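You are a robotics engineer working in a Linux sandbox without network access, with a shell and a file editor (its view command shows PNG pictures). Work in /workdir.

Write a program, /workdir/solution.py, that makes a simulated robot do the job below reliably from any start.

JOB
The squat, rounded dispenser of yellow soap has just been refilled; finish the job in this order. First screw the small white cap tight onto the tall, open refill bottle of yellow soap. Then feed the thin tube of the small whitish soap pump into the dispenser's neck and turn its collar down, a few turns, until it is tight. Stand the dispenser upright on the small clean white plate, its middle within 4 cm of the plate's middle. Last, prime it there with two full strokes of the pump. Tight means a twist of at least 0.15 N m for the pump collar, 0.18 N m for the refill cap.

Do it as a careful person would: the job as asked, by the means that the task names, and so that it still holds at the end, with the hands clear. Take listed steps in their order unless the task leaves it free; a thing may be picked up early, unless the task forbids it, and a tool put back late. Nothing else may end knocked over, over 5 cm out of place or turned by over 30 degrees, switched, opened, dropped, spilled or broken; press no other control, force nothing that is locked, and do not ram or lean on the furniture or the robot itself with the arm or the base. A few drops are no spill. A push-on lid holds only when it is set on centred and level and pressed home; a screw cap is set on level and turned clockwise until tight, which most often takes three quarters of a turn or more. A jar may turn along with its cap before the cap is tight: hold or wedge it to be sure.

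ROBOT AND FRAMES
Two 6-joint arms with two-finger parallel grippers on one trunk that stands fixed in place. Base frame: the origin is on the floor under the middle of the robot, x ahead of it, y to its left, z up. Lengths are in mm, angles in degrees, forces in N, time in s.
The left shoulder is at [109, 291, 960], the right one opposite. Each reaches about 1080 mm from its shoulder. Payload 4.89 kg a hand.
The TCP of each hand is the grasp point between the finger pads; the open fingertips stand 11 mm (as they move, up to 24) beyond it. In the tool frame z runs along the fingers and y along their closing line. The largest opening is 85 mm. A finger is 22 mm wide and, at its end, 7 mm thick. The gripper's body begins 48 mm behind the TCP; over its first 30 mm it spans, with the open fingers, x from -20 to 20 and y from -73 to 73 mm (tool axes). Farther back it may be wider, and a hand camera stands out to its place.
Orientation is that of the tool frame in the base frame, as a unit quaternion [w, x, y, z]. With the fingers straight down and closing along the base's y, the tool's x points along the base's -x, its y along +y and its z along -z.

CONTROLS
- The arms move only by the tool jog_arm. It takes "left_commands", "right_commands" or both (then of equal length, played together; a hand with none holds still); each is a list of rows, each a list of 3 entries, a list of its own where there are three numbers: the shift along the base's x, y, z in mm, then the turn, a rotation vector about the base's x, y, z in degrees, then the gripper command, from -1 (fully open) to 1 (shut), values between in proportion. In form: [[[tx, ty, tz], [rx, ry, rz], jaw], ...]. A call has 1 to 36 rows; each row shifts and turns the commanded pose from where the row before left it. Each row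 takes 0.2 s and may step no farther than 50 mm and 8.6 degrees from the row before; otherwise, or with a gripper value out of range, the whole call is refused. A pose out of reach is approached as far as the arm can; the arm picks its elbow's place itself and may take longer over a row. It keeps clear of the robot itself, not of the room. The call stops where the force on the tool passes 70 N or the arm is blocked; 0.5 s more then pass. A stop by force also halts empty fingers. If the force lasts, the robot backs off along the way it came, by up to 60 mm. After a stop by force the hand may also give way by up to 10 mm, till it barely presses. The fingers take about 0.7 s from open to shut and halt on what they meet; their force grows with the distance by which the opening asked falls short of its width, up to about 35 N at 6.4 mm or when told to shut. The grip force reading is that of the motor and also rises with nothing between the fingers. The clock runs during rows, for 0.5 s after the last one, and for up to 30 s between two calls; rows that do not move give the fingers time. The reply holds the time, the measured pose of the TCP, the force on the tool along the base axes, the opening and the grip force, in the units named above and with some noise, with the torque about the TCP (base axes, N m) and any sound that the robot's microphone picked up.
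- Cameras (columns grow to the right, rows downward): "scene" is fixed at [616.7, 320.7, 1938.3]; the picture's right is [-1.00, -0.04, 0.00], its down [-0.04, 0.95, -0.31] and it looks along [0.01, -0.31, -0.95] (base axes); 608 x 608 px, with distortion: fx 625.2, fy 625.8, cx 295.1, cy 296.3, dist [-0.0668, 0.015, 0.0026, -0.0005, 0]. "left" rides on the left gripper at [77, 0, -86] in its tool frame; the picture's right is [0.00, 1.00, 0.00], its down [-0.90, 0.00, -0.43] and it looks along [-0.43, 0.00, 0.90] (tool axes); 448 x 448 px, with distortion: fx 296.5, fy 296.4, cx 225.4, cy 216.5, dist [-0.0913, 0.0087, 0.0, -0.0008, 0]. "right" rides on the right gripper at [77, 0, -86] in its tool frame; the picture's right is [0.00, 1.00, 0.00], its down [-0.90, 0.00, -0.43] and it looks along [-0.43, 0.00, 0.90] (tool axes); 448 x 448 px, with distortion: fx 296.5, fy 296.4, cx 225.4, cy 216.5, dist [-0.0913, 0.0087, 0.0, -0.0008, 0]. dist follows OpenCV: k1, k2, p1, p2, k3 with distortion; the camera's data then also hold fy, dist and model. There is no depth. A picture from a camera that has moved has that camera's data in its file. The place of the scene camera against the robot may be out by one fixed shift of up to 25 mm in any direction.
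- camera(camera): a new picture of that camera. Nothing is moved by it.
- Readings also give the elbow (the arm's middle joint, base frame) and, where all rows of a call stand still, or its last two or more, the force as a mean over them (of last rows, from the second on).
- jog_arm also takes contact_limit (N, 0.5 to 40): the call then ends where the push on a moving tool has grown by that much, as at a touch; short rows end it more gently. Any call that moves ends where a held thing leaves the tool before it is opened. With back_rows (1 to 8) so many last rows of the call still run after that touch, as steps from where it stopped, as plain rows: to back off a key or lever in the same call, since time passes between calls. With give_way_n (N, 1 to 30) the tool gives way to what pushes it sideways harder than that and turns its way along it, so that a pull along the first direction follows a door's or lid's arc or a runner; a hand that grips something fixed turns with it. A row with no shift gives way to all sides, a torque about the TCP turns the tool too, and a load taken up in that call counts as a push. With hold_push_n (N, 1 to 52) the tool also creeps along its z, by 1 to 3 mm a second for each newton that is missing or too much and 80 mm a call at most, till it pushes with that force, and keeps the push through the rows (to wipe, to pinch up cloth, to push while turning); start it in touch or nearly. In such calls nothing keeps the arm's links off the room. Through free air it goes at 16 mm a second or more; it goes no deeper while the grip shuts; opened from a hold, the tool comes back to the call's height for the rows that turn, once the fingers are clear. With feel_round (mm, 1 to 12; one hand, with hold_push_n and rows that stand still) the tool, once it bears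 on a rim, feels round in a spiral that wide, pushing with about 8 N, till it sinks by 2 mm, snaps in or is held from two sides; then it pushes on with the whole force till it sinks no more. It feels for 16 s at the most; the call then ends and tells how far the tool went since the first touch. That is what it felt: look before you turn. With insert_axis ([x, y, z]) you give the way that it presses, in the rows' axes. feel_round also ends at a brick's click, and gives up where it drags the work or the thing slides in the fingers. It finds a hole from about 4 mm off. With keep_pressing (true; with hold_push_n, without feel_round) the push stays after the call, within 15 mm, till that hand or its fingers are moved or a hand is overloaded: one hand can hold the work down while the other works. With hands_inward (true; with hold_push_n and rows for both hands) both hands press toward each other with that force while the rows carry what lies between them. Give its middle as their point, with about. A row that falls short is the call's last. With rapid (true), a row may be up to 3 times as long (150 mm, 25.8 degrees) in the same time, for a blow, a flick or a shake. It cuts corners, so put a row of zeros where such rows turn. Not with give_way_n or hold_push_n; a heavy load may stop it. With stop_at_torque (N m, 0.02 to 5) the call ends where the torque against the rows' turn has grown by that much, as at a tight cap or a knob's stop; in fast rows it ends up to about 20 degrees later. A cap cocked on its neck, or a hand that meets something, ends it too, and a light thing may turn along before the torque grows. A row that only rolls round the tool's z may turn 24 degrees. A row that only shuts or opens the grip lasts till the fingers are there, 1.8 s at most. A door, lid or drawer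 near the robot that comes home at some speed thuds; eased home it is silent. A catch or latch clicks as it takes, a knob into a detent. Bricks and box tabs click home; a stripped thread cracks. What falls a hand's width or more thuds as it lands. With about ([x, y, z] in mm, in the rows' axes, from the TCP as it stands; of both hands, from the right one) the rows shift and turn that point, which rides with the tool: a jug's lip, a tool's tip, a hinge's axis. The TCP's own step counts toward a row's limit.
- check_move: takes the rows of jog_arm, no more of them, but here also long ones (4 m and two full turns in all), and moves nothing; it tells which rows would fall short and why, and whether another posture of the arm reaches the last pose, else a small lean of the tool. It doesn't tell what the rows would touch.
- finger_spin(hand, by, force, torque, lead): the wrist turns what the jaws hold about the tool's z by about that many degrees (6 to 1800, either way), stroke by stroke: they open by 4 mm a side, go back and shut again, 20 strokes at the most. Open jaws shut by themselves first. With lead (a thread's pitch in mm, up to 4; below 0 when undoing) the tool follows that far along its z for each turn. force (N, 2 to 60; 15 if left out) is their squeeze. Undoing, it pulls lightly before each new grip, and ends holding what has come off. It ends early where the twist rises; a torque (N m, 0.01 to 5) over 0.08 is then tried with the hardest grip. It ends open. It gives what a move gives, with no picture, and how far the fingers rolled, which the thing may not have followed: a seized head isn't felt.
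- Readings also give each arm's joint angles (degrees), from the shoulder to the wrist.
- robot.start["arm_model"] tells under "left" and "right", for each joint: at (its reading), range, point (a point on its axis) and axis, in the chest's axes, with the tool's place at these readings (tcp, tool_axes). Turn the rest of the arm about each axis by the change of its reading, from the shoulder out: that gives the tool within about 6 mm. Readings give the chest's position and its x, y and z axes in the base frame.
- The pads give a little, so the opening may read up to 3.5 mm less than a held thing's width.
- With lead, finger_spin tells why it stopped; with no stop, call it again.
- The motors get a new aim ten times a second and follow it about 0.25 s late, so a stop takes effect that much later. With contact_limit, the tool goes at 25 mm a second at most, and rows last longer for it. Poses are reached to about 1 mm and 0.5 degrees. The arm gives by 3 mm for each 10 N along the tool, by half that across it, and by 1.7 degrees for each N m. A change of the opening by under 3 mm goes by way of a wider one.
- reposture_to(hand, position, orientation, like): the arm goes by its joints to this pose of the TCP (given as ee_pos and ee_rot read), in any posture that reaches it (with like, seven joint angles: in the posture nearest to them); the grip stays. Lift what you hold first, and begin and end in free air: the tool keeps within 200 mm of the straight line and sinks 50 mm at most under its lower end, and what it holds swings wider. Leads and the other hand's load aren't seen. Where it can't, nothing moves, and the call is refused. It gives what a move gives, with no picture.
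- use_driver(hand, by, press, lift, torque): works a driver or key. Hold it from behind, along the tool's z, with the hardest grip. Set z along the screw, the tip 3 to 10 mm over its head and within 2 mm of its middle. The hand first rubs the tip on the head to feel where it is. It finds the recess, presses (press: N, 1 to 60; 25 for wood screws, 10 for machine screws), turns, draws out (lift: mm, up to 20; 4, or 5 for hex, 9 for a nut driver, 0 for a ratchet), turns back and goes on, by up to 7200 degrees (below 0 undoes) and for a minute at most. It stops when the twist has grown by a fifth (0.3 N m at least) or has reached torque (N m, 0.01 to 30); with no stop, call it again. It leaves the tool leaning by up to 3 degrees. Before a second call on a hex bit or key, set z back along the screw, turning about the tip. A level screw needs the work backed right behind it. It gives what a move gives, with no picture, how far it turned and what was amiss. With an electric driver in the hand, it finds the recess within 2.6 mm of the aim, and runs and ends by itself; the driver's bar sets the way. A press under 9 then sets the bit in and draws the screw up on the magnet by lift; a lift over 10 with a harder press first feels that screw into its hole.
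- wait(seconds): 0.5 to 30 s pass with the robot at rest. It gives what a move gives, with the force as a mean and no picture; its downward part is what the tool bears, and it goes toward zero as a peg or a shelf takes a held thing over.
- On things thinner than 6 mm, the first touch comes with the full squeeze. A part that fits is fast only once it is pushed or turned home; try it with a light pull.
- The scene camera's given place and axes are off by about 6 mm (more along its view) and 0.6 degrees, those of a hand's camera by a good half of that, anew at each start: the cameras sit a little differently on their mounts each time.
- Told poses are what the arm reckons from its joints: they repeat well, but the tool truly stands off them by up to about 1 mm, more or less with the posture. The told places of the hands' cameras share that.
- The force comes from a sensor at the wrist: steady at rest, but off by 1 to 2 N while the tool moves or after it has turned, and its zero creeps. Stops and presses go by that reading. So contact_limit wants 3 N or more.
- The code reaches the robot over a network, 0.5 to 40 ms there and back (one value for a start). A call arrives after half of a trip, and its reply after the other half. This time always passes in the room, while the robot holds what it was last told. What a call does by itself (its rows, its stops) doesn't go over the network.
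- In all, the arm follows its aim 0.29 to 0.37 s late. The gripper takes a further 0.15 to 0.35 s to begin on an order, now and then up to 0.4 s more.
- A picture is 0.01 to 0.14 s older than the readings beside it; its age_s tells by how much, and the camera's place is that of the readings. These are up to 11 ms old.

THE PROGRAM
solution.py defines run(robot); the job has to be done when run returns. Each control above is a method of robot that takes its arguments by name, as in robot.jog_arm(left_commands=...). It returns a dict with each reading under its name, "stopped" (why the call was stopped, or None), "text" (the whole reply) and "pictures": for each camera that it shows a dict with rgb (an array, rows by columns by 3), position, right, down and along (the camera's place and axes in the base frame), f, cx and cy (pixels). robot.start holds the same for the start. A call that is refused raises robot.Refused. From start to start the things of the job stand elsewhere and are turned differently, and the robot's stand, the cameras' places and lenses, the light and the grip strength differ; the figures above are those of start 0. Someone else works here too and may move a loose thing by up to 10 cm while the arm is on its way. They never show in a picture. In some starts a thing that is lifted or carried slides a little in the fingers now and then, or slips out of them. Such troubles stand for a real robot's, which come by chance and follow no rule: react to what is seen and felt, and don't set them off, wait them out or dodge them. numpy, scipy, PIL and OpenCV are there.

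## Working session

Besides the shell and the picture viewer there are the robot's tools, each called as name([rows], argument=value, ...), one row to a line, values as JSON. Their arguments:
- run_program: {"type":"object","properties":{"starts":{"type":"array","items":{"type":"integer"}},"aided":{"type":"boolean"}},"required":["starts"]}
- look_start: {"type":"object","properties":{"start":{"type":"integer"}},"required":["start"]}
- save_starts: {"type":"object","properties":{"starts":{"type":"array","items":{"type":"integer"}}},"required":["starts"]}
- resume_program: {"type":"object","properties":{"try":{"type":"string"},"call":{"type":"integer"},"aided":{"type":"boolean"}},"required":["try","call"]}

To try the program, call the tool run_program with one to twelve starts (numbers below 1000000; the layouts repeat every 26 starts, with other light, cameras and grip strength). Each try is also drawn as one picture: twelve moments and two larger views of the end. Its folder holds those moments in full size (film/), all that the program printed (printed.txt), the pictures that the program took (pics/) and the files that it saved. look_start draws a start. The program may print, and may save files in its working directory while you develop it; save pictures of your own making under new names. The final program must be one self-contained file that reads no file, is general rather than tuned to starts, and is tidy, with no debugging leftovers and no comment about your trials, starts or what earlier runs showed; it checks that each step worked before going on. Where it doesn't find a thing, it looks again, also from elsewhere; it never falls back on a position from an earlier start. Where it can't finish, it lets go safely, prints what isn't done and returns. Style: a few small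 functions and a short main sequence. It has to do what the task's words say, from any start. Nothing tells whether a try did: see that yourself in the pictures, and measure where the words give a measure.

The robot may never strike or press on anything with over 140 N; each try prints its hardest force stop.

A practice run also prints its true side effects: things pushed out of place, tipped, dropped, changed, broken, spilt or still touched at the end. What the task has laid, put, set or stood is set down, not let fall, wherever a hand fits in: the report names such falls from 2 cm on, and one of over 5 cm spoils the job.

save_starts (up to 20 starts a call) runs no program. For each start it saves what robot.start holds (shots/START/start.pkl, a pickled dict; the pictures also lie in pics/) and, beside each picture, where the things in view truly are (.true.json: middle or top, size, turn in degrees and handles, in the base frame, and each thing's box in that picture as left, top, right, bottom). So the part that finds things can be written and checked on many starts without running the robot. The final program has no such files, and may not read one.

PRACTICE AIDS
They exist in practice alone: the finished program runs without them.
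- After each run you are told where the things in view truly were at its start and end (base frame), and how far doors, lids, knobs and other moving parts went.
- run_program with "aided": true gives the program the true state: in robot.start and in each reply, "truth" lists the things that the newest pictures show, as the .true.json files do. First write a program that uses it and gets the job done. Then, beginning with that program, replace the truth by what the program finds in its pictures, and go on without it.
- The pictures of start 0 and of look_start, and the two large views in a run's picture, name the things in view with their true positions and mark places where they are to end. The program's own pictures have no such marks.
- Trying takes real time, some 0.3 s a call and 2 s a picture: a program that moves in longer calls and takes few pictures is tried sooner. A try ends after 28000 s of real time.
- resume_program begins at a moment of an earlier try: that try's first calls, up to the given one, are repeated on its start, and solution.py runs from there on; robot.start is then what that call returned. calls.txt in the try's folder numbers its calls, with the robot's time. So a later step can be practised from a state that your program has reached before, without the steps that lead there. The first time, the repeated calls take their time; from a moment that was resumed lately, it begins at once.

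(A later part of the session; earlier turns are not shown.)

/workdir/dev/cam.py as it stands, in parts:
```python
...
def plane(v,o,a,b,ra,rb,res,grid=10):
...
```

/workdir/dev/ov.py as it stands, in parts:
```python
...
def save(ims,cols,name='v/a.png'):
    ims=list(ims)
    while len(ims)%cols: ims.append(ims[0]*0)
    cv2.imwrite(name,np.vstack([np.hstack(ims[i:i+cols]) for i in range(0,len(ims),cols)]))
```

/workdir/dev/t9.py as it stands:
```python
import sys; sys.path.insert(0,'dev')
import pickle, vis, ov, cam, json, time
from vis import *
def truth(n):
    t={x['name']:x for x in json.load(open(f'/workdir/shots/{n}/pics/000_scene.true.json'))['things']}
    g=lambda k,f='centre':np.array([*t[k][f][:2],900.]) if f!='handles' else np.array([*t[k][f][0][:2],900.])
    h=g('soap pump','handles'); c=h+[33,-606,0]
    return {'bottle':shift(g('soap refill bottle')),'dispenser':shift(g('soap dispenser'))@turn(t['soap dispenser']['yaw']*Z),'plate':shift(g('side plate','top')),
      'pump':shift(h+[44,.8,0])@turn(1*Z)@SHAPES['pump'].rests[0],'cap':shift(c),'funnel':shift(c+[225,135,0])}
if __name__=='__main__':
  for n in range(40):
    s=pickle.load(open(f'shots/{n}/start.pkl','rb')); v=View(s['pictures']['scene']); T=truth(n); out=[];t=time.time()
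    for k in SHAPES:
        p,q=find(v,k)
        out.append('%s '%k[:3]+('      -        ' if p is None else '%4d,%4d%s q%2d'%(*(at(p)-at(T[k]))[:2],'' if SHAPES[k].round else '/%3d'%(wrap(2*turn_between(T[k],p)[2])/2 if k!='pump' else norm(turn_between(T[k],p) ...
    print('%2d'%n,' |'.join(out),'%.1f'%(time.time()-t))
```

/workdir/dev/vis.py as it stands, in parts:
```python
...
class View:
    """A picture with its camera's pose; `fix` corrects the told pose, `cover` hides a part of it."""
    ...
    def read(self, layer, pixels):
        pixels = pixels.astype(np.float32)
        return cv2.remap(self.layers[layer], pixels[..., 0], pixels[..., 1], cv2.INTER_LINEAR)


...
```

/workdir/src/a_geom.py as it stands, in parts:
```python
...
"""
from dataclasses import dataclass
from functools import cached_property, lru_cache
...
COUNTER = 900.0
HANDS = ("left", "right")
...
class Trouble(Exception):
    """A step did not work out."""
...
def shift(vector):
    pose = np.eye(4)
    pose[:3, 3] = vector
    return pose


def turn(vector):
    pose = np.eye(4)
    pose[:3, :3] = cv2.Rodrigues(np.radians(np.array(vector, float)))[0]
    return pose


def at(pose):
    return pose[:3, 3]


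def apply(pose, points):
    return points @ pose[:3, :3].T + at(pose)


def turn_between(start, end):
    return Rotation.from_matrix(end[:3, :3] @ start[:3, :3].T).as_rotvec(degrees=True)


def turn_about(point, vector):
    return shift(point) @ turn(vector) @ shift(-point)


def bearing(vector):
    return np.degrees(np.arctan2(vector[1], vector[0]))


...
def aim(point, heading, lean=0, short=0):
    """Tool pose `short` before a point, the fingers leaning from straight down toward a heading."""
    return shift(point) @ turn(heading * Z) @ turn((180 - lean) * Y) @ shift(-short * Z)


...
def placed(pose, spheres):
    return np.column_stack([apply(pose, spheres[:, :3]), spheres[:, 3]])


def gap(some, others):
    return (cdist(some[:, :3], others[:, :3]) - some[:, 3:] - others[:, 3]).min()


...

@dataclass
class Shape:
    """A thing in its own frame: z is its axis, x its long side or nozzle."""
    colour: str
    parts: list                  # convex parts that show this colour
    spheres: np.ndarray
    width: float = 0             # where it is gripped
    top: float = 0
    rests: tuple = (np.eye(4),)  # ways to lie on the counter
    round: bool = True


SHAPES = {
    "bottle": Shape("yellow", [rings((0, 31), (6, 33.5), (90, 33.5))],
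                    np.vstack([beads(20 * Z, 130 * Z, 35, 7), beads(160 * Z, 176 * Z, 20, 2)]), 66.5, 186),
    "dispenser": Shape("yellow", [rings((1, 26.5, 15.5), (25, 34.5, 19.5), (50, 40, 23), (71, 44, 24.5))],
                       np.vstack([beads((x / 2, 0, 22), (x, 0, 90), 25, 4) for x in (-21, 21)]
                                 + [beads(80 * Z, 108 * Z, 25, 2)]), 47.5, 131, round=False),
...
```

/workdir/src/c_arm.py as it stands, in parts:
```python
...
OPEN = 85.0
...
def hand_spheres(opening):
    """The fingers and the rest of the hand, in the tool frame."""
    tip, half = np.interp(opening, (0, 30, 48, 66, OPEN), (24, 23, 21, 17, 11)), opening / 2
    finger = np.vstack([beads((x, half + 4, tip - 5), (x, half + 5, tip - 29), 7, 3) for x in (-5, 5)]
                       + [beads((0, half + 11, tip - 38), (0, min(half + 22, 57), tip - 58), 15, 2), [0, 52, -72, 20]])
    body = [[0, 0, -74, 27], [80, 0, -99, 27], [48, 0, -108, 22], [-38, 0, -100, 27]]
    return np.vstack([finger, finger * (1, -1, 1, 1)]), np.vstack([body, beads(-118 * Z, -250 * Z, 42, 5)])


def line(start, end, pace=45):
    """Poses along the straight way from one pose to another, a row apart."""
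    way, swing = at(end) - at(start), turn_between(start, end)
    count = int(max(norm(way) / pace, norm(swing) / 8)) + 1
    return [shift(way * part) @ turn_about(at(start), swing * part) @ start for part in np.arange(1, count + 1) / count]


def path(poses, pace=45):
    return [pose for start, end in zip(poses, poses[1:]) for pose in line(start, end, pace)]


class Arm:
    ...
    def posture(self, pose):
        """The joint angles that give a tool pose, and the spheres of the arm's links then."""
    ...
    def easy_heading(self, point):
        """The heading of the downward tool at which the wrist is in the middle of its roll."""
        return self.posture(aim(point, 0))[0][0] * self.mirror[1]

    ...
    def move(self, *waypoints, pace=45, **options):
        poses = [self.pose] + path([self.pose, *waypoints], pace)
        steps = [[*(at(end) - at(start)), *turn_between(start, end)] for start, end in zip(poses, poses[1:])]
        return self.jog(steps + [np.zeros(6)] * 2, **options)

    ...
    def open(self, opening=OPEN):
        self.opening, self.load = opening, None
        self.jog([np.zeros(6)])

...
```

```bash
cd /workdir; cat > src/d_plan.py <<'E'
# ---------------------------------------------------------------- room to move

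AMPLE = 25.0              # more room than this is no better
BACK = shift(-80 * Z)     # from a grip to where the hand looks before it goes in
NOTHING = np.zeros((0, 4))


class Cell:
    """The robot and what it knows: `things` has the poses of those that stand or lie on the counter."""

    def __init__(self, robot):
        readings = dict(robot.start)
        self.robot, self.arms = robot, [Arm(robot, readings, side) for side in HANDS]
        self.things, self.mounted = {}, {}  # mounted: the pose of its cap or pump on a vessel
        self.edge, self.clutter, self.scene_fix = 450.0, NOTHING, np.eye(4)

    def other(self, arm):
        return self.arms[1 - self.arms.index(arm)]

    def view(self, arm=None):
        camera, fix = (arm.side, arm.camera_fix) if arm else ("scene", self.scene_fix)
        cover = np.vstack([each.spheres(each.pose) for each in self.arms])
        return View(self.robot.camera(camera=camera)["pictures"][camera], fix, cover)

    def bulk(self, name, pose):
        spheres = SHAPES[name].spheres
        if name in self.mounted:
            spheres = np.vstack([spheres, placed(self.mounted[name], SHAPES[CLOSURES[name].part].spheres)])
        return placed(pose, spheres)

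    def obstacles(self, *but):
        return np.vstack([self.clutter] + [self.bulk(name, pose) for name, pose in self.things.items() if name not in but])

    def room(self, arm, poses, obstacles, opening=None, load=NOTHING):
        """The least gap around an arm on its way through tool poses; minus infinity where it cannot go."""
        angles = np.array([arm.posture(pose)[0] for pose in poses])
        if (angles.clip(*JOINT_RANGE) != angles).any() or (abs(np.diff(angles, axis=0)) > 90).any():
            return -np.inf
        spheres = np.vstack([part for pose in poses for part in (arm.spheres(pose, opening), placed(pose, load))])
        x, _, z, radius = spheres[(spheres[:, 0] > 250) & (spheres[:, 3] > 25)].T
        cabinet = np.maximum(self.edge + 350 - x, 1390 - z)
        return min(gap(spheres, obstacles), (np.minimum(z - COUNTER, cabinet) - radius).min())


def choose(options, room, purpose, least=3.0):
    """Of (cost, option) pairs, the option that has the most room left after its cost."""
    best, top = None, -np.inf
    for cost, option in sorted(options, key=lambda entry: entry[0]):
        if AMPLE - cost <= top:
            break
        space = min(room(option), AMPLE)
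        if space >= least and space - cost > top:
            best, top = option, space - cost
    if best is None:
        raise Trouble(f"there is no room to {purpose}")
    return best


def travel(cell, arm, goal):
    """Bring the tool to a pose by a short way that is clear of the things and the other arm."""
    other, start = cell.other(arm), arm.pose
    if not other.load and goal is not arm.rest and gap(arm.spheres(goal), other.spheres(other.pose)) < 100:
        travel(cell, other, other.rest)
    obstacles = np.vstack([cell.obstacles(arm.load), other.spheres(other.pose)])
    load = cell.bulk(arm.load, arm.hold) if arm.load else NOTHING
    routes = [[start, goal]]
    for height in COUNTER + np.array([160, 240, 320, 390]):
        up, over = (shift(max(height - pose[2, 3], 0) * Z) @ pose for pose in (start, goal))
        routes += [[start, up, goal], [start, over, goal], [start, up, over, goal]]
        for point in np.linspace((at(up) + at(over)) / 2, at(arm.rest), 4)[:3]:
            routes.append([start, up, aim(point, arm.easy_heading(point)), over, goal])
    route = choose([(len(path(route)) / 2, route) for route in routes],
                   lambda route: cell.room(arm, path(route)[:-1] or [goal], obstacles, load=load),
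                   f"move the {arm.side} arm", least=min(cell.room(arm, [start], obstacles) - 2, 0))
    arm.move(*route[1:])


def grips(name, pose, leans):
    """Tool poses that grip a thing, each with its cost, which grows along `leans`."""
    for cost, lean in enumerate(leans):
        if name == "cap":
            beyond = (10.5 - 11 * np.sin(np.radians(lean))) / np.cos(np.radians(lean))
            poses = [aim(at(pose) + 14 * Z, heading, lean, 23 - beyond) for heading in range(0, 360, 15)]
        elif name == "pump":
            poses = [aim(apply(pose, 14 * Z), bearing(-pose[:3, 2]), lean, 15) @ turn(roll * Z) for roll in (0, 180)]
        elif name == "bottle":
            poses = [aim(at(pose) + 92 * Z, heading, lean, 5) for heading in range(0, 360, 10)]
        else:
            poses = [pose @ aim(76 * Z, heading, lean, 16 - lean / 10) for heading in (0, 180)]
        yield from ((3 * cost, grip) for grip in poses)


def strain(arm, pose):
    """A small cost for a wrist far from its middle or a stretched arm."""
    _, _, bend, _, sway, roll = arm.posture(pose)[0]
    return (roll / 80) ** 2 + ((sway - 90) / 40) ** 2 + max(40 - bend, 0) / 5


def gape(name):
    return min(SHAPES[name].width * 1.8, OPEN)


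@dataclass
class Plan:
    """Tool poses for closing a vessel: one arm holds it, the other picks its part up and sets it on."""
    holder: Arm
    worker: Arm
    hold: np.ndarray
    pick: np.ndarray = None
    put: np.ndarray = None


def plan_closing(cell, vessel, holder, worker):
    closure, pose = CLOSURES[vessel], cell.things[vessel]
    part, neck = closure.part, at(pose) + (SHAPES[vessel].top - closure.depth) * Z
    around = cell.obstacles(vessel, part)
    turning = [aim(neck + 25 * Z, worker.easy_heading(neck) + roll) for roll in range(-120, 121, 30)]
    choose([(0, turning + [turning[-1] @ BACK])], lambda poses: cell.room(worker, poses, around, OPEN), f"turn the {part}")
    swept = np.vstack([cell.obstacles(vessel)] + [worker.spheres(each, OPEN) for each in turning])
    hold = choose([(cost + strain(holder, grip), grip) for cost, grip in grips(vessel, pose, (65, 58, 72))],
                  lambda grip: cell.room(holder, [grip @ BACK, grip], swept, OPEN), f"hold the {vessel}")
    if vessel in cell.mounted:
        return Plan(holder, worker, hold)
    held = holder.spheres(hold, SHAPES[vessel].width)
    beside, around = np.vstack([cell.obstacles(part), held]), np.vstack([around, held])
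    pick = choose([(cost + strain(worker, grip), grip) for cost, grip in grips(part, cell.things[part], closure.leans)],
                  lambda grip: cell.room(worker, [grip @ BACK, grip], beside, gape(part)), f"pick the {part} up")
    puts = [shift(neck) @ turn(yaw * Z) @ inv(cell.things[part]) @ pick for yaw in range(0, 360, 10)]
    put = choose([(strain(worker, each), each) for each in puts],
                 lambda each: cell.room(worker, line(each, shift(closure.hover * Z) @ each) [::-1] + [each], around,
                                        gape(part)), f"set the {part} on")
    return Plan(holder, worker, hold, pick, put)


def plan_either_way(cell, vessel):
    """A plan for closing a vessel where it stands, by either arm; None if there is no room."""
    part = cell.things.get(CLOSURES[vessel].part, cell.things[vessel])
    for worker in sorted(cell.arms, key=lambda arm: norm(at(arm.rest) - at(part))):
        with suppress(Trouble):
            return plan_closing(cell, vessel, cell.other(worker), worker)
    return None


def plan_carry(cell, name, targets, lift):
    """The arm and its tool poses, from grip to release, that bring a vessel to one of the target poses."""
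    pose, obstacles, up = cell.things[name], cell.obstacles(name), shift(lift * Z)
    leans = (65, 58, 72) if name == "bottle" or name in cell.mounted else (0, 25, 45, 60)
    starts = [(-20, arm, arm.pose) for arm in cell.arms if arm.load == name]
    starts += [(cost + strain(arm, grip), arm, grip) for arm in cell.arms for cost, grip in grips(name, pose, leans)
               if cell.room(arm, [grip @ BACK, grip], obstacles, OPEN) > 3]
    options = []
    for (cost, arm, grip), target, detour in product(starts, targets, (0, 110, -110)):
        end = target @ inv(pose) @ grip
        middle = shift((at(end) - at(grip)) / 2 + detour * turn(bearing(at(end) - at(grip)) * Z)[:3, 1])
        middle = middle @ turn_about(at(grip), turn_between(grip, end) / 2) @ grip
        if detour == 0 or middle[0, 3] > cell.edge + 70:
            cost += strain(arm, end) + norm(turn_between(grip, end)) / 40 + abs(detour) / 30
            options.append((cost, (arm, [grip, up @ grip, up @ middle, up @ end, end])))

    def room(option):
        arm, way = option
        return min(cell.room(arm, [way[0] @ BACK, way[0], *path(way), way[-1] @ BACK], obstacles, OPEN),
                   min(gap(cell.bulk(name, each @ inv(way[0]) @ pose), cell.obstacles(name, "plate")) for each in path(way)))

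    return choose(options, room, f"carry the {name}")


E
python3 - <<'E'
s=open('src/a_geom.py').read()
s=s.replace("from dataclasses import dataclass","from contextlib import suppress\nfrom copy import copy\nfrom dataclasses import dataclass")
s=s.rstrip()+'''


@dataclass
class Closure:
    """What is screwed onto a vessel."""
    part: str
    depth: float  # how far it sinks over the neck before the thread takes it
    hover: float  # how high above that it is clear of the neck
    leans: tuple  # of the fingers that pick it up


CLOSURES = {"bottle": Closure("cap", 11.7, 35, (0, 15, 28, 40)), "dispenser": Closure("pump", 9.5, 135, (30,))}


'''
open('src/a_geom.py','w').write(s)
E
cat src/[a-d]_*.py > dev/vis.py
cat > dev/t10.py <<'E'
import sys; sys.path.insert(0,'dev')
from t9 import *
np.set_printoptions(precision=0,suppress=True,linewidth=200)
class R: pass
def desc(arm,p):
    z=p[:3,2]; lean=np.degrees(np.arccos(-z[2])); return 'h%d l%d j7=%d'%(bearing(z if lean>3 else -p[:3,0]),round(lean),arm.posture(p)[0][5])
oc=vis.choose; last={}
def ch(options,room,purpose,least=3.0):
    try: b=oc(options,room,purpose,least)
    except Trouble: last.setdefault('fail',[]).append(purpose); raise
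    last[purpose.split()[0]]=int(room(b)); return b
vis.choose=ch
if __name__=='__main__':
  for n in range(26):
    r=R(); r.start=pickle.load(open(f'shots/{n}/start.pkl','rb')); c=Cell(r); c.things=truth(n); c.edge=c.things['cap'][0,3]-160
    for v in CLOSURES:
        t=time.time(); last.clear(); p=plan_either_way(c,v)
        print(n,v[:3],at(c.things[v])[:2],int(bearing(c.things[v][:3,0])),(p.worker.side,desc(p.holder,p.hold),desc(p.worker,p.pick),desc(p.worker,p.put)) if p else None,last,'%.1f'%(time.time()-t))
        del c.things[CLOSURES[v].part]; c.mounted[v]=shift((SHAPES[v].top-15)*Z)
E
python3 dev/t10.py
```

```text
0 bot [658. 108.] 0 None {'fail': ['turn the cap', 'pick the cap up'], 'turn': 106, 'hold': 18} 0.1
0 dis [708. 256.] 139 None {'turn': 59, 'fail': ['hold the dispenser', 'turn the pump']} 0.0
1 bot [709. -61.] 0 ('right', 'h20 l72 j7=29', 'h0 l0 j7=-1', 'h20 l0 j7=-1') {'turn': 104, 'hold': 18, 'pick': 73, 'set': 59} 0.1
1 dis [716.  92.] -39 None {'turn': 56, 'fail': ['hold the dispenser', 'turn the pump']} 0.0
2 bot [687. -54.] 0 ('right', 'h20 l72 j7=30', 'h0 l0 j7=3', 'h20 l0 j7=0') {'turn': 95, 'hold': 19, 'pick': 43, 'set': 59} 0.1
2 dis [602. 101.] -178 None {'turn': 72, 'fail': ['hold the dispenser', 'hold the dispenser']} 0.0
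3 bot [ 619. -219.] 0 ('right', 'h10 l72 j7=32', 'h90 l28 j7=-105', 'h9 l28 j7=-3') {'turn': 126, 'hold': 18, 'pick': 24, 'set': 45} 0.1
3 dis [498.  33.] -91 None {'turn': 165, 'fail': ['hold the dispenser', 'hold the dispenser']} 0.0
4 bot [ 594. -354.] 0 ('right', 'h0 l72 j7=27', 'h-105 l15 j7=110', 'h-4 l15 j7=-2') {'turn': 200, 'hold': 18, 'pick': 27, 'set': 56} 0.1
4 dis [715. 126.] 29 None {'turn': 107, 'fail': ['hold the dispenser', 'turn the pump']} 0.0
5 bot [ 656. -174.] 0 ('right', 'h10 l72 j7=27', 'h105 l28 j7=-114', 'h14 l28 j7=-4') {'turn': 109, 'hold': 19, 'pick': 33, 'set': 46} 0.1
5 dis [707. -23.] -17 None {'turn': 59, 'fail': ['hold the dispenser', 'hold the dispenser']} 0.0
6 bot [695. -40.] 0 ('right', 'h20 l72 j7=29', 'h0 l0 j7=3', 'h20 l0 j7=0') {'turn': 86, 'hold': 19, 'pick': 53, 'set': 59} 0.1
6 dis [674. 270.] 167 None {'turn': 137, 'hold': 6, 'fail': ['pick the pump up', 'turn the pump']} 0.0
7 bot [663. -65.] 0 ('right', 'h20 l72 j7=33', 'h0 l0 j7=-1', 'h20 l0 j7=0') {'turn': 119, 'hold': 19, 'pick': 73, 'set': 59} 0.1
7 dis [725. 177.] 167 None {'turn': 97, 'hold': 4, 'fail': ['pick the pump up', 'turn the pump']} 0.0
8 bot [563.  65.] 0 ('right', 'h20 l72 j7=30', 'h0 l0 j7=-1', 'h29 l0 j7=2') {'turn': 116, 'hold': 19, 'pick': 73, 'set': 53} 0.1
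8 dis [632. -95.] 107 ('left', 'h107 l72 j7=-140', 'h0 l30 j7=-1', 'h-123 l60 j7=57') {'turn': 70, 'hold': 6, 'pick': 45, 'set': 27} 0.0
9 bot [ 623. -108.] 0 ('right', 'h10 l72 j7=26', 'h0 l0 j7=3', 'h20 l0 j7=-3') {'turn': 211, 'hold': 18, 'pick': 60, 'set': 53} 0.1
9 dis [621. 295.] -92 None {'turn': 193, 'fail': ['hold the dispenser', 'turn the pump']} 0.0
10 bot [740. -12.] 0 None {'fail': ['turn the cap', 'turn the cap']} 0.0
10 dis [754. 269.] 71 None {'turn': 118, 'fail': ['hold the dispenser', 'turn the pump']} 0.0
11 bot [ 636. -105.] 0 ('right', 'h20 l72 j7=38', 'h0 l0 j7=3', 'h20 l0 j7=-3') {'turn': 122, 'hold': 18, 'pick': 26, 'set': 59} 0.1
11 dis [657.  69.] 142 None {'turn': 71, 'fail': ['hold the dispenser', 'hold the dispenser']} 0.0
12 bot [ 615. -222.] 0 ('right', 'h10 l72 j7=32', 'h105 l28 j7=-120', 'h5 l28 j7=1') {'turn': 130, 'hold': 18, 'pick': 29, 'set': 46} 0.1
12 dis [516. 122.] 62 None {'turn': 159, 'fail': ['hold the dispenser', 'hold the dispenser']} 0.0
13 bot [ 518. -292.] 0 ('right', 'h0 l72 j7=30', 'h29 l0 j7=-36', 'h0 l0 j7=0') {'turn': 234, 'hold': 19, 'pick': 32, 'set': 59} 0.1
13 dis [522. 153.] 101 None {'turn': 193, 'fail': ['hold the dispenser', 'hold the dispenser']} 0.0
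14 bot [ 708. -349.] 0 ('right', 'h-50 l65 j7=-4', 'h-120 l40 j7=141', 'h79 l40 j7=-104') {'turn': 100, 'hold': 6, 'pick': 6, 'set': 28} 0.2
14 dis [653. 220.] 68 None {'turn': 156, 'fail': ['hold the dispenser', 'turn the pump']} 0.0
15 bot [695. -98.] 0 ('right', 'h20 l72 j7=33', 'h0 l0 j7=-1', 'h20 l0 j7=-3') {'turn': 79, 'hold': 16, 'pick': 45, 'set': 59} 0.1
15 dis [659.  15.] 59 None {'turn': 29, 'fail': ['hold the dispenser', 'pick the pump up'], 'hold': 5} 0.0
16 bot [ 630. -146.] 0 ('right', 'h10 l72 j7=27', 'h75 l28 j7=-82', 'h15 l28 j7=-1') {'turn': 107, 'hold': 18, 'pick': 30, 'set': 46} 0.1
16 dis [563. 186.] -46 None {'turn': 154, 'fail': ['hold the dispenser', 'pick the pump up'], 'hold': 3} 0.0
17 bot [ 582. -189.] 0 ('right', 'h10 l72 j7=33', 'h90 l0 j7=-91', 'h9 l0 j7=0') {'turn': 159, 'hold': 19, 'pick': 22, 'set': 59} 0.1
17 dis [605. 100.] -123 ('right', 'h-123 l72 j7=-155', 'h0 l30 j7=44', 'h126 l60 j7=53') {'turn': 129, 'fail': ['hold the dispenser'], 'hold': 5, 'pick': 24, 'set': 26} 0.0
18 bot [ 591. -193.] 0 ('right', 'h10 l72 j7=33', 'h14 l0 j7=-16', 'h4 l0 j7=4') {'turn': 103, 'hold': 19, 'pick': 36, 'set': 56} 0.1
18 dis [572. -40.] 114 None {'turn': 56, 'fail': ['hold the dispenser', 'hold the dispenser']} 0.0
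19 bot [ 515. -156.] 0 ('right', 'h0 l72 j7=25', 'h0 l0 j7=3', 'h20 l0 j7=-4') {'turn': 107, 'hold': 19, 'pick': 35, 'set': 48} 0.1
19 dis [535.   0.] -177 None {'turn': 57, 'fail': ['hold the dispenser', 'hold the dispenser']} 0.0
20 bot [ 740. -105.] 0 ('right', 'h20 l72 j7=30', 'h0 l0 j7=-1', 'h10 l0 j7=4') {'turn': 95, 'hold': 18, 'pick': 41, 'set': 53} 0.1
20 dis [638. 140.] 81 ('left', 'h81 l72 j7=-30', 'h0 l30 j7=0', 'h-133 l60 j7=27') {'turn': 142, 'hold': 5, 'pick': 45, 'set': 26} 0.0
21 bot [ 553. -239.] 0 ('right', 'h10 l72 j7=39', 'h105 l15 j7=-113', 'h5 l15 j7=0') {'turn': 193, 'hold': 18, 'pick': 30, 'set': 56} 0.1
21 dis [575.  91.] -43 ('left', 'h136 l72 j7=-152', 'h0 l30 j7=-1', 'h-123 l60 j7=38') {'turn': 138, 'hold': 5, 'pick': 45, 'set': 24} 0.0
22 bot [ 738. -147.] 0 ('right', 'h20 l72 j7=33', 'h45 l15 j7=-50', 'h14 l15 j7=-3') {'turn': 84, 'hold': 18, 'pick': 29, 'set': 56} 0.1
22 dis [572. 203.] 174 ('left', 'h-6 l72 j7=30', 'h0 l30 j7=-1', 'h-163 l60 j7=9') {'turn': 193, 'hold': 5, 'pick': 9, 'set': 27} 0.0
23 bot [ 761. -233.] 0 ('right', 'h10 l72 j7=25', 'h45 l28 j7=-58', 'h4 l28 j7=0') {'turn': 61, 'hold': 17, 'pick': 31, 'set': 46} 0.1
23 dis [736. -88.] -75 None {'fail': ['turn the pump', 'hold the dispenser'], 'turn': 49} 0.0
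24 bot [ 636. -135.] 0 ('right', 'h10 l72 j7=26', 'h0 l0 j7=-1', 'h10 l0 j7=4') {'turn': 151, 'hold': 18, 'pick': 54, 'set': 59} 0.1
24 dis [614. 206.] 146 None {'turn': 192, 'fail': ['hold the dispenser', 'turn the pump']} 0.0
25 bot [685. -11.] 0 ('right', 'h20 l72 j7=27', 'h0 l0 j7=-1', 'h20 l0 j7=2') {'turn': 94, 'hold': 18, 'pick': 73, 'set': 59} 0.1
25 dis [566. 255.] -1 None {'turn': 175, 'hold': 3, 'fail': ['pick the pump up', 'turn the pump']} 0.0
```

```bash
cd /workdir; cat > dev/t11.py <<'E'
import sys; sys.path.insert(0,'dev')
import cam,ov
from vis import *
A=cam.load('004');B=cam.load('006');C=cam.load('008')
ims=[]
for e,ax in [(A[1],0),(A[2],1),(B[7],0),(B[9],0)]:
    o='left' if e['cam']=='right' else 'right'
    arm=Arm(None,e['state'],o); arm.opening=float(min(85,arm.read('width'))); P=arm.pose
    v=cam.View(e['pic']); res=.45
    im=cam.plane(v,at(P),P[:3,ax],-P[:3,2],(-100,110),(-30,230),res,20)
    im=(255*(im/255.)**.6).astype(np.uint8)
    for s in np.vstack(hand_spheres(arm.opening)):
        cv2.circle(im,(int((s[ax]+100)/res),int((230+s[2])/res)),int(s[3]/res),(0,0,255),1)
    ims.append(im)
ov.save(ims,4)
E
python3 dev/t11.py
```

```text
(no output)
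```

View /workdir/v/a.png

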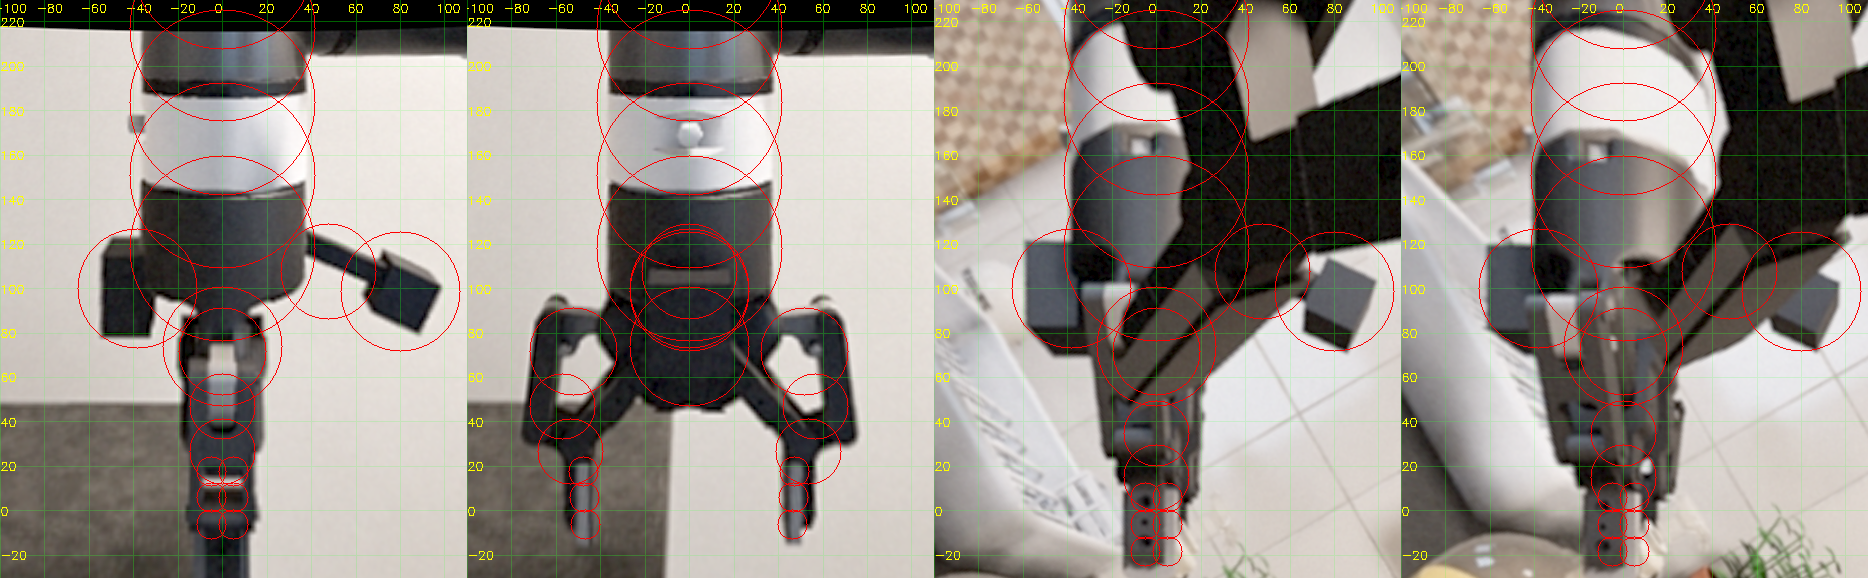

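```bash
cd /workdir; python3 - <<'E'
s=open('src/c_arm.py').read()
s=s.replace("[[0, 0, -74, 27], [80, 0, -99, 27], [48, 0, -108, 22], [-38, 0, -100, 27]]","[[0, 12, -72, 26], [0, -12, -72, 26], [83, 0, -96, 20], [52, 0, -114, 20], [-42, 0, -92, 20]]")
s=s.replace("(0, min(half + 22, 57), tip - 58), 15, 2), [0, 52, -72, 20]]","(0, half + 20, tip - 54), 15, 2), [0, 52, -76, 20]]")
open('src/c_arm.py','w').write(s)
s=open('src/d_plan.py').read()
s=s.replace("(spheres[:, 3] > 25)","(spheres[:, 3] >= 20)")
s=s.replace('cell.room(worker, poses, around, OPEN), f"turn','cell.room(worker, poses, around, gape(part)), f"turn').replace("worker.spheres(each, OPEN)","worker.spheres(each, gape(part))")
s=s.replace("(65, 58, 72)","(65, 58)").replace("aim(76 * Z, heading, lean, 16 - lean / 10)","aim((80 - lean / 8) * Z, heading, lean, 12)")
open('src/d_plan.py','w').write(s)
E
cat src/[a-d]_*.py > dev/vis.py; python3 dev/t10.py | grep -v "bot.*'right'" | cut -c1-200
```

```text
0 bot [658. 108.] 0 None {'fail': ['turn the cap', 'pick the cap up'], 'turn': 113, 'hold': 12} 0.1
0 dis [708. 256.] 139 None {'turn': 62, 'fail': ['hold the dispenser', 'turn the pump']} 0.0
1 dis [716.  92.] -39 None {'turn': 59, 'hold': 6, 'fail': ['pick the pump up', 'turn the pump']} 0.0
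2 dis [602. 101.] -178 ('left', 'h2 l65 j7=22', 'h0 l30 j7=-6', 'h-143 l60 j7=23') {'turn': 80, 'hold': 7, 'pick': 48, 'set': 27} 0.0
3 dis [498.  33.] -91 ('left', 'h89 l65 j7=-62', 'h0 l30 j7=-1', 'h-143 l60 j7=28') {'turn': 176, 'hold': 5, 'pick': 48, 'set': 26} 0.0
4 dis [715. 126.] 29 ('left', 'h29 l65 j7=1', 'h0 l30 j7=-1', 'h-113 l60 j7=45') {'turn': 107, 'hold': 7, 'pick': 48, 'set': 26} 0.0
5 dis [707. -23.] -17 ('left', 'h-17 l65 j7=28', 'h0 l30 j7=-6', 'h-113 l60 j7=61') {'turn': 61, 'hold': 6, 'pick': 48, 'set': 18} 0.1
6 dis [674. 270.] 167 None {'turn': 147, 'hold': 7, 'fail': ['pick the pump up', 'turn the pump']} 0.0
7 dis [725. 177.] 167 None {'turn': 97, 'hold': 5, 'fail': ['pick the pump up', 'turn the pump']} 0.0
8 dis [632. -95.] 107 ('left', 'h107 l65 j7=-130', 'h0 l30 j7=-1', 'h-123 l60 j7=57') {'turn': 73, 'hold': 7, 'pick': 48, 'set': 27} 0.0
9 dis [621. 295.] -92 None {'turn': 192, 'fail': ['hold the dispenser', 'turn the pump']} 0.0
10 bot [740. -12.] 0 None {'fail': ['turn the cap', 'turn the cap']} 0.0
10 dis [754. 269.] 71 None {'turn': 118, 'fail': ['hold the dispenser', 'turn the pump']} 0.0
11 dis [657.  69.] 142 ('left', 'h-38 l65 j7=76', 'h0 l30 j7=-6', 'h-133 l60 j7=31') {'turn': 76, 'hold': 7, 'pick': 36, 'set': 18} 0.1
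12 dis [516. 122.] 62 ('left', 'h62 l65 j7=-15', 'h0 l30 j7=-1', 'h-173 l60 j7=9') {'turn': 164, 'hold': 6, 'pick': 48, 'set': 25} 0.0
13 dis [522. 153.] 101 None {'turn': 192, 'fail': ['hold the dispenser', 'pick the pump up'], 'hold': 5} 0.0
14 dis [653. 220.] 68 ('left', 'h68 l65 j7=-19', 'h0 l30 j7=-6', 'h-133 l60 j7=22') {'turn': 162, 'hold': 8, 'pick': 25, 'set': 28} 0.0
15 dis [659.  15.] 59 None {'turn': 35, 'fail': ['hold the dispenser', 'pick the pump up'], 'hold': 6} 0.0
16 dis [563. 186.] -46 ('left', 'h134 l65 j7=-130', 'h0 l30 j7=-7', 'h-103 l60 j7=46') {'turn': 166, 'hold': 6, 'pick': 48, 'set': 25} 0.0
17 dis [605. 100.] -123 ('left', 'h56 l65 j7=-15', 'h0 l30 j7=-1', 'h-143 l60 j7=23') {'turn': 129, 'hold': 8, 'pick': 48, 'set': 25} 0.0
18 dis [572. -40.] 114 None {'turn': 59, 'fail': ['hold the dispenser', 'pick the pump up'], 'hold': 5} 0.0
19 dis [535.   0.] -177 ('left', 'h2 l65 j7=19', 'h0 l30 j7=-7', 'h-153 l60 j7=24') {'turn': 60, 'hold': 5, 'pick': 48, 'set': 28} 0.0
20 dis [638. 140.] 81 ('left', 'h81 l65 j7=-38', 'h0 l30 j7=0', 'h-133 l60 j7=27') {'turn': 145, 'hold': 6, 'pick': 48, 'set': 27} 0.0
21 dis [575.  91.] -43 ('left', 'h137 l65 j7=-143', 'h0 l30 j7=-1', 'h-93 l60 j7=78') {'turn': 140, 'hold': 6, 'pick': 48, 'set': 27} 0.0
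22 dis [572. 203.] 174 None {'turn': 192, 'hold': 7, 'fail': ['pick the pump up', 'pick the pump up']} 0.0
23 dis [736. -88.] -75 None {'fail': ['turn the pump', 'pick the pump up'], 'turn': 52, 'hold': 5} 0.0
24 dis [614. 206.] 146 None {'turn': 187, 'hold': 5, 'fail': ['pick the pump up', 'turn the pump']} 0.0
25 dis [566. 255.] -1 None {'turn': 178, 'hold': 5, 'fail': ['pick the pump up', 'turn the pump']} 0.0
```

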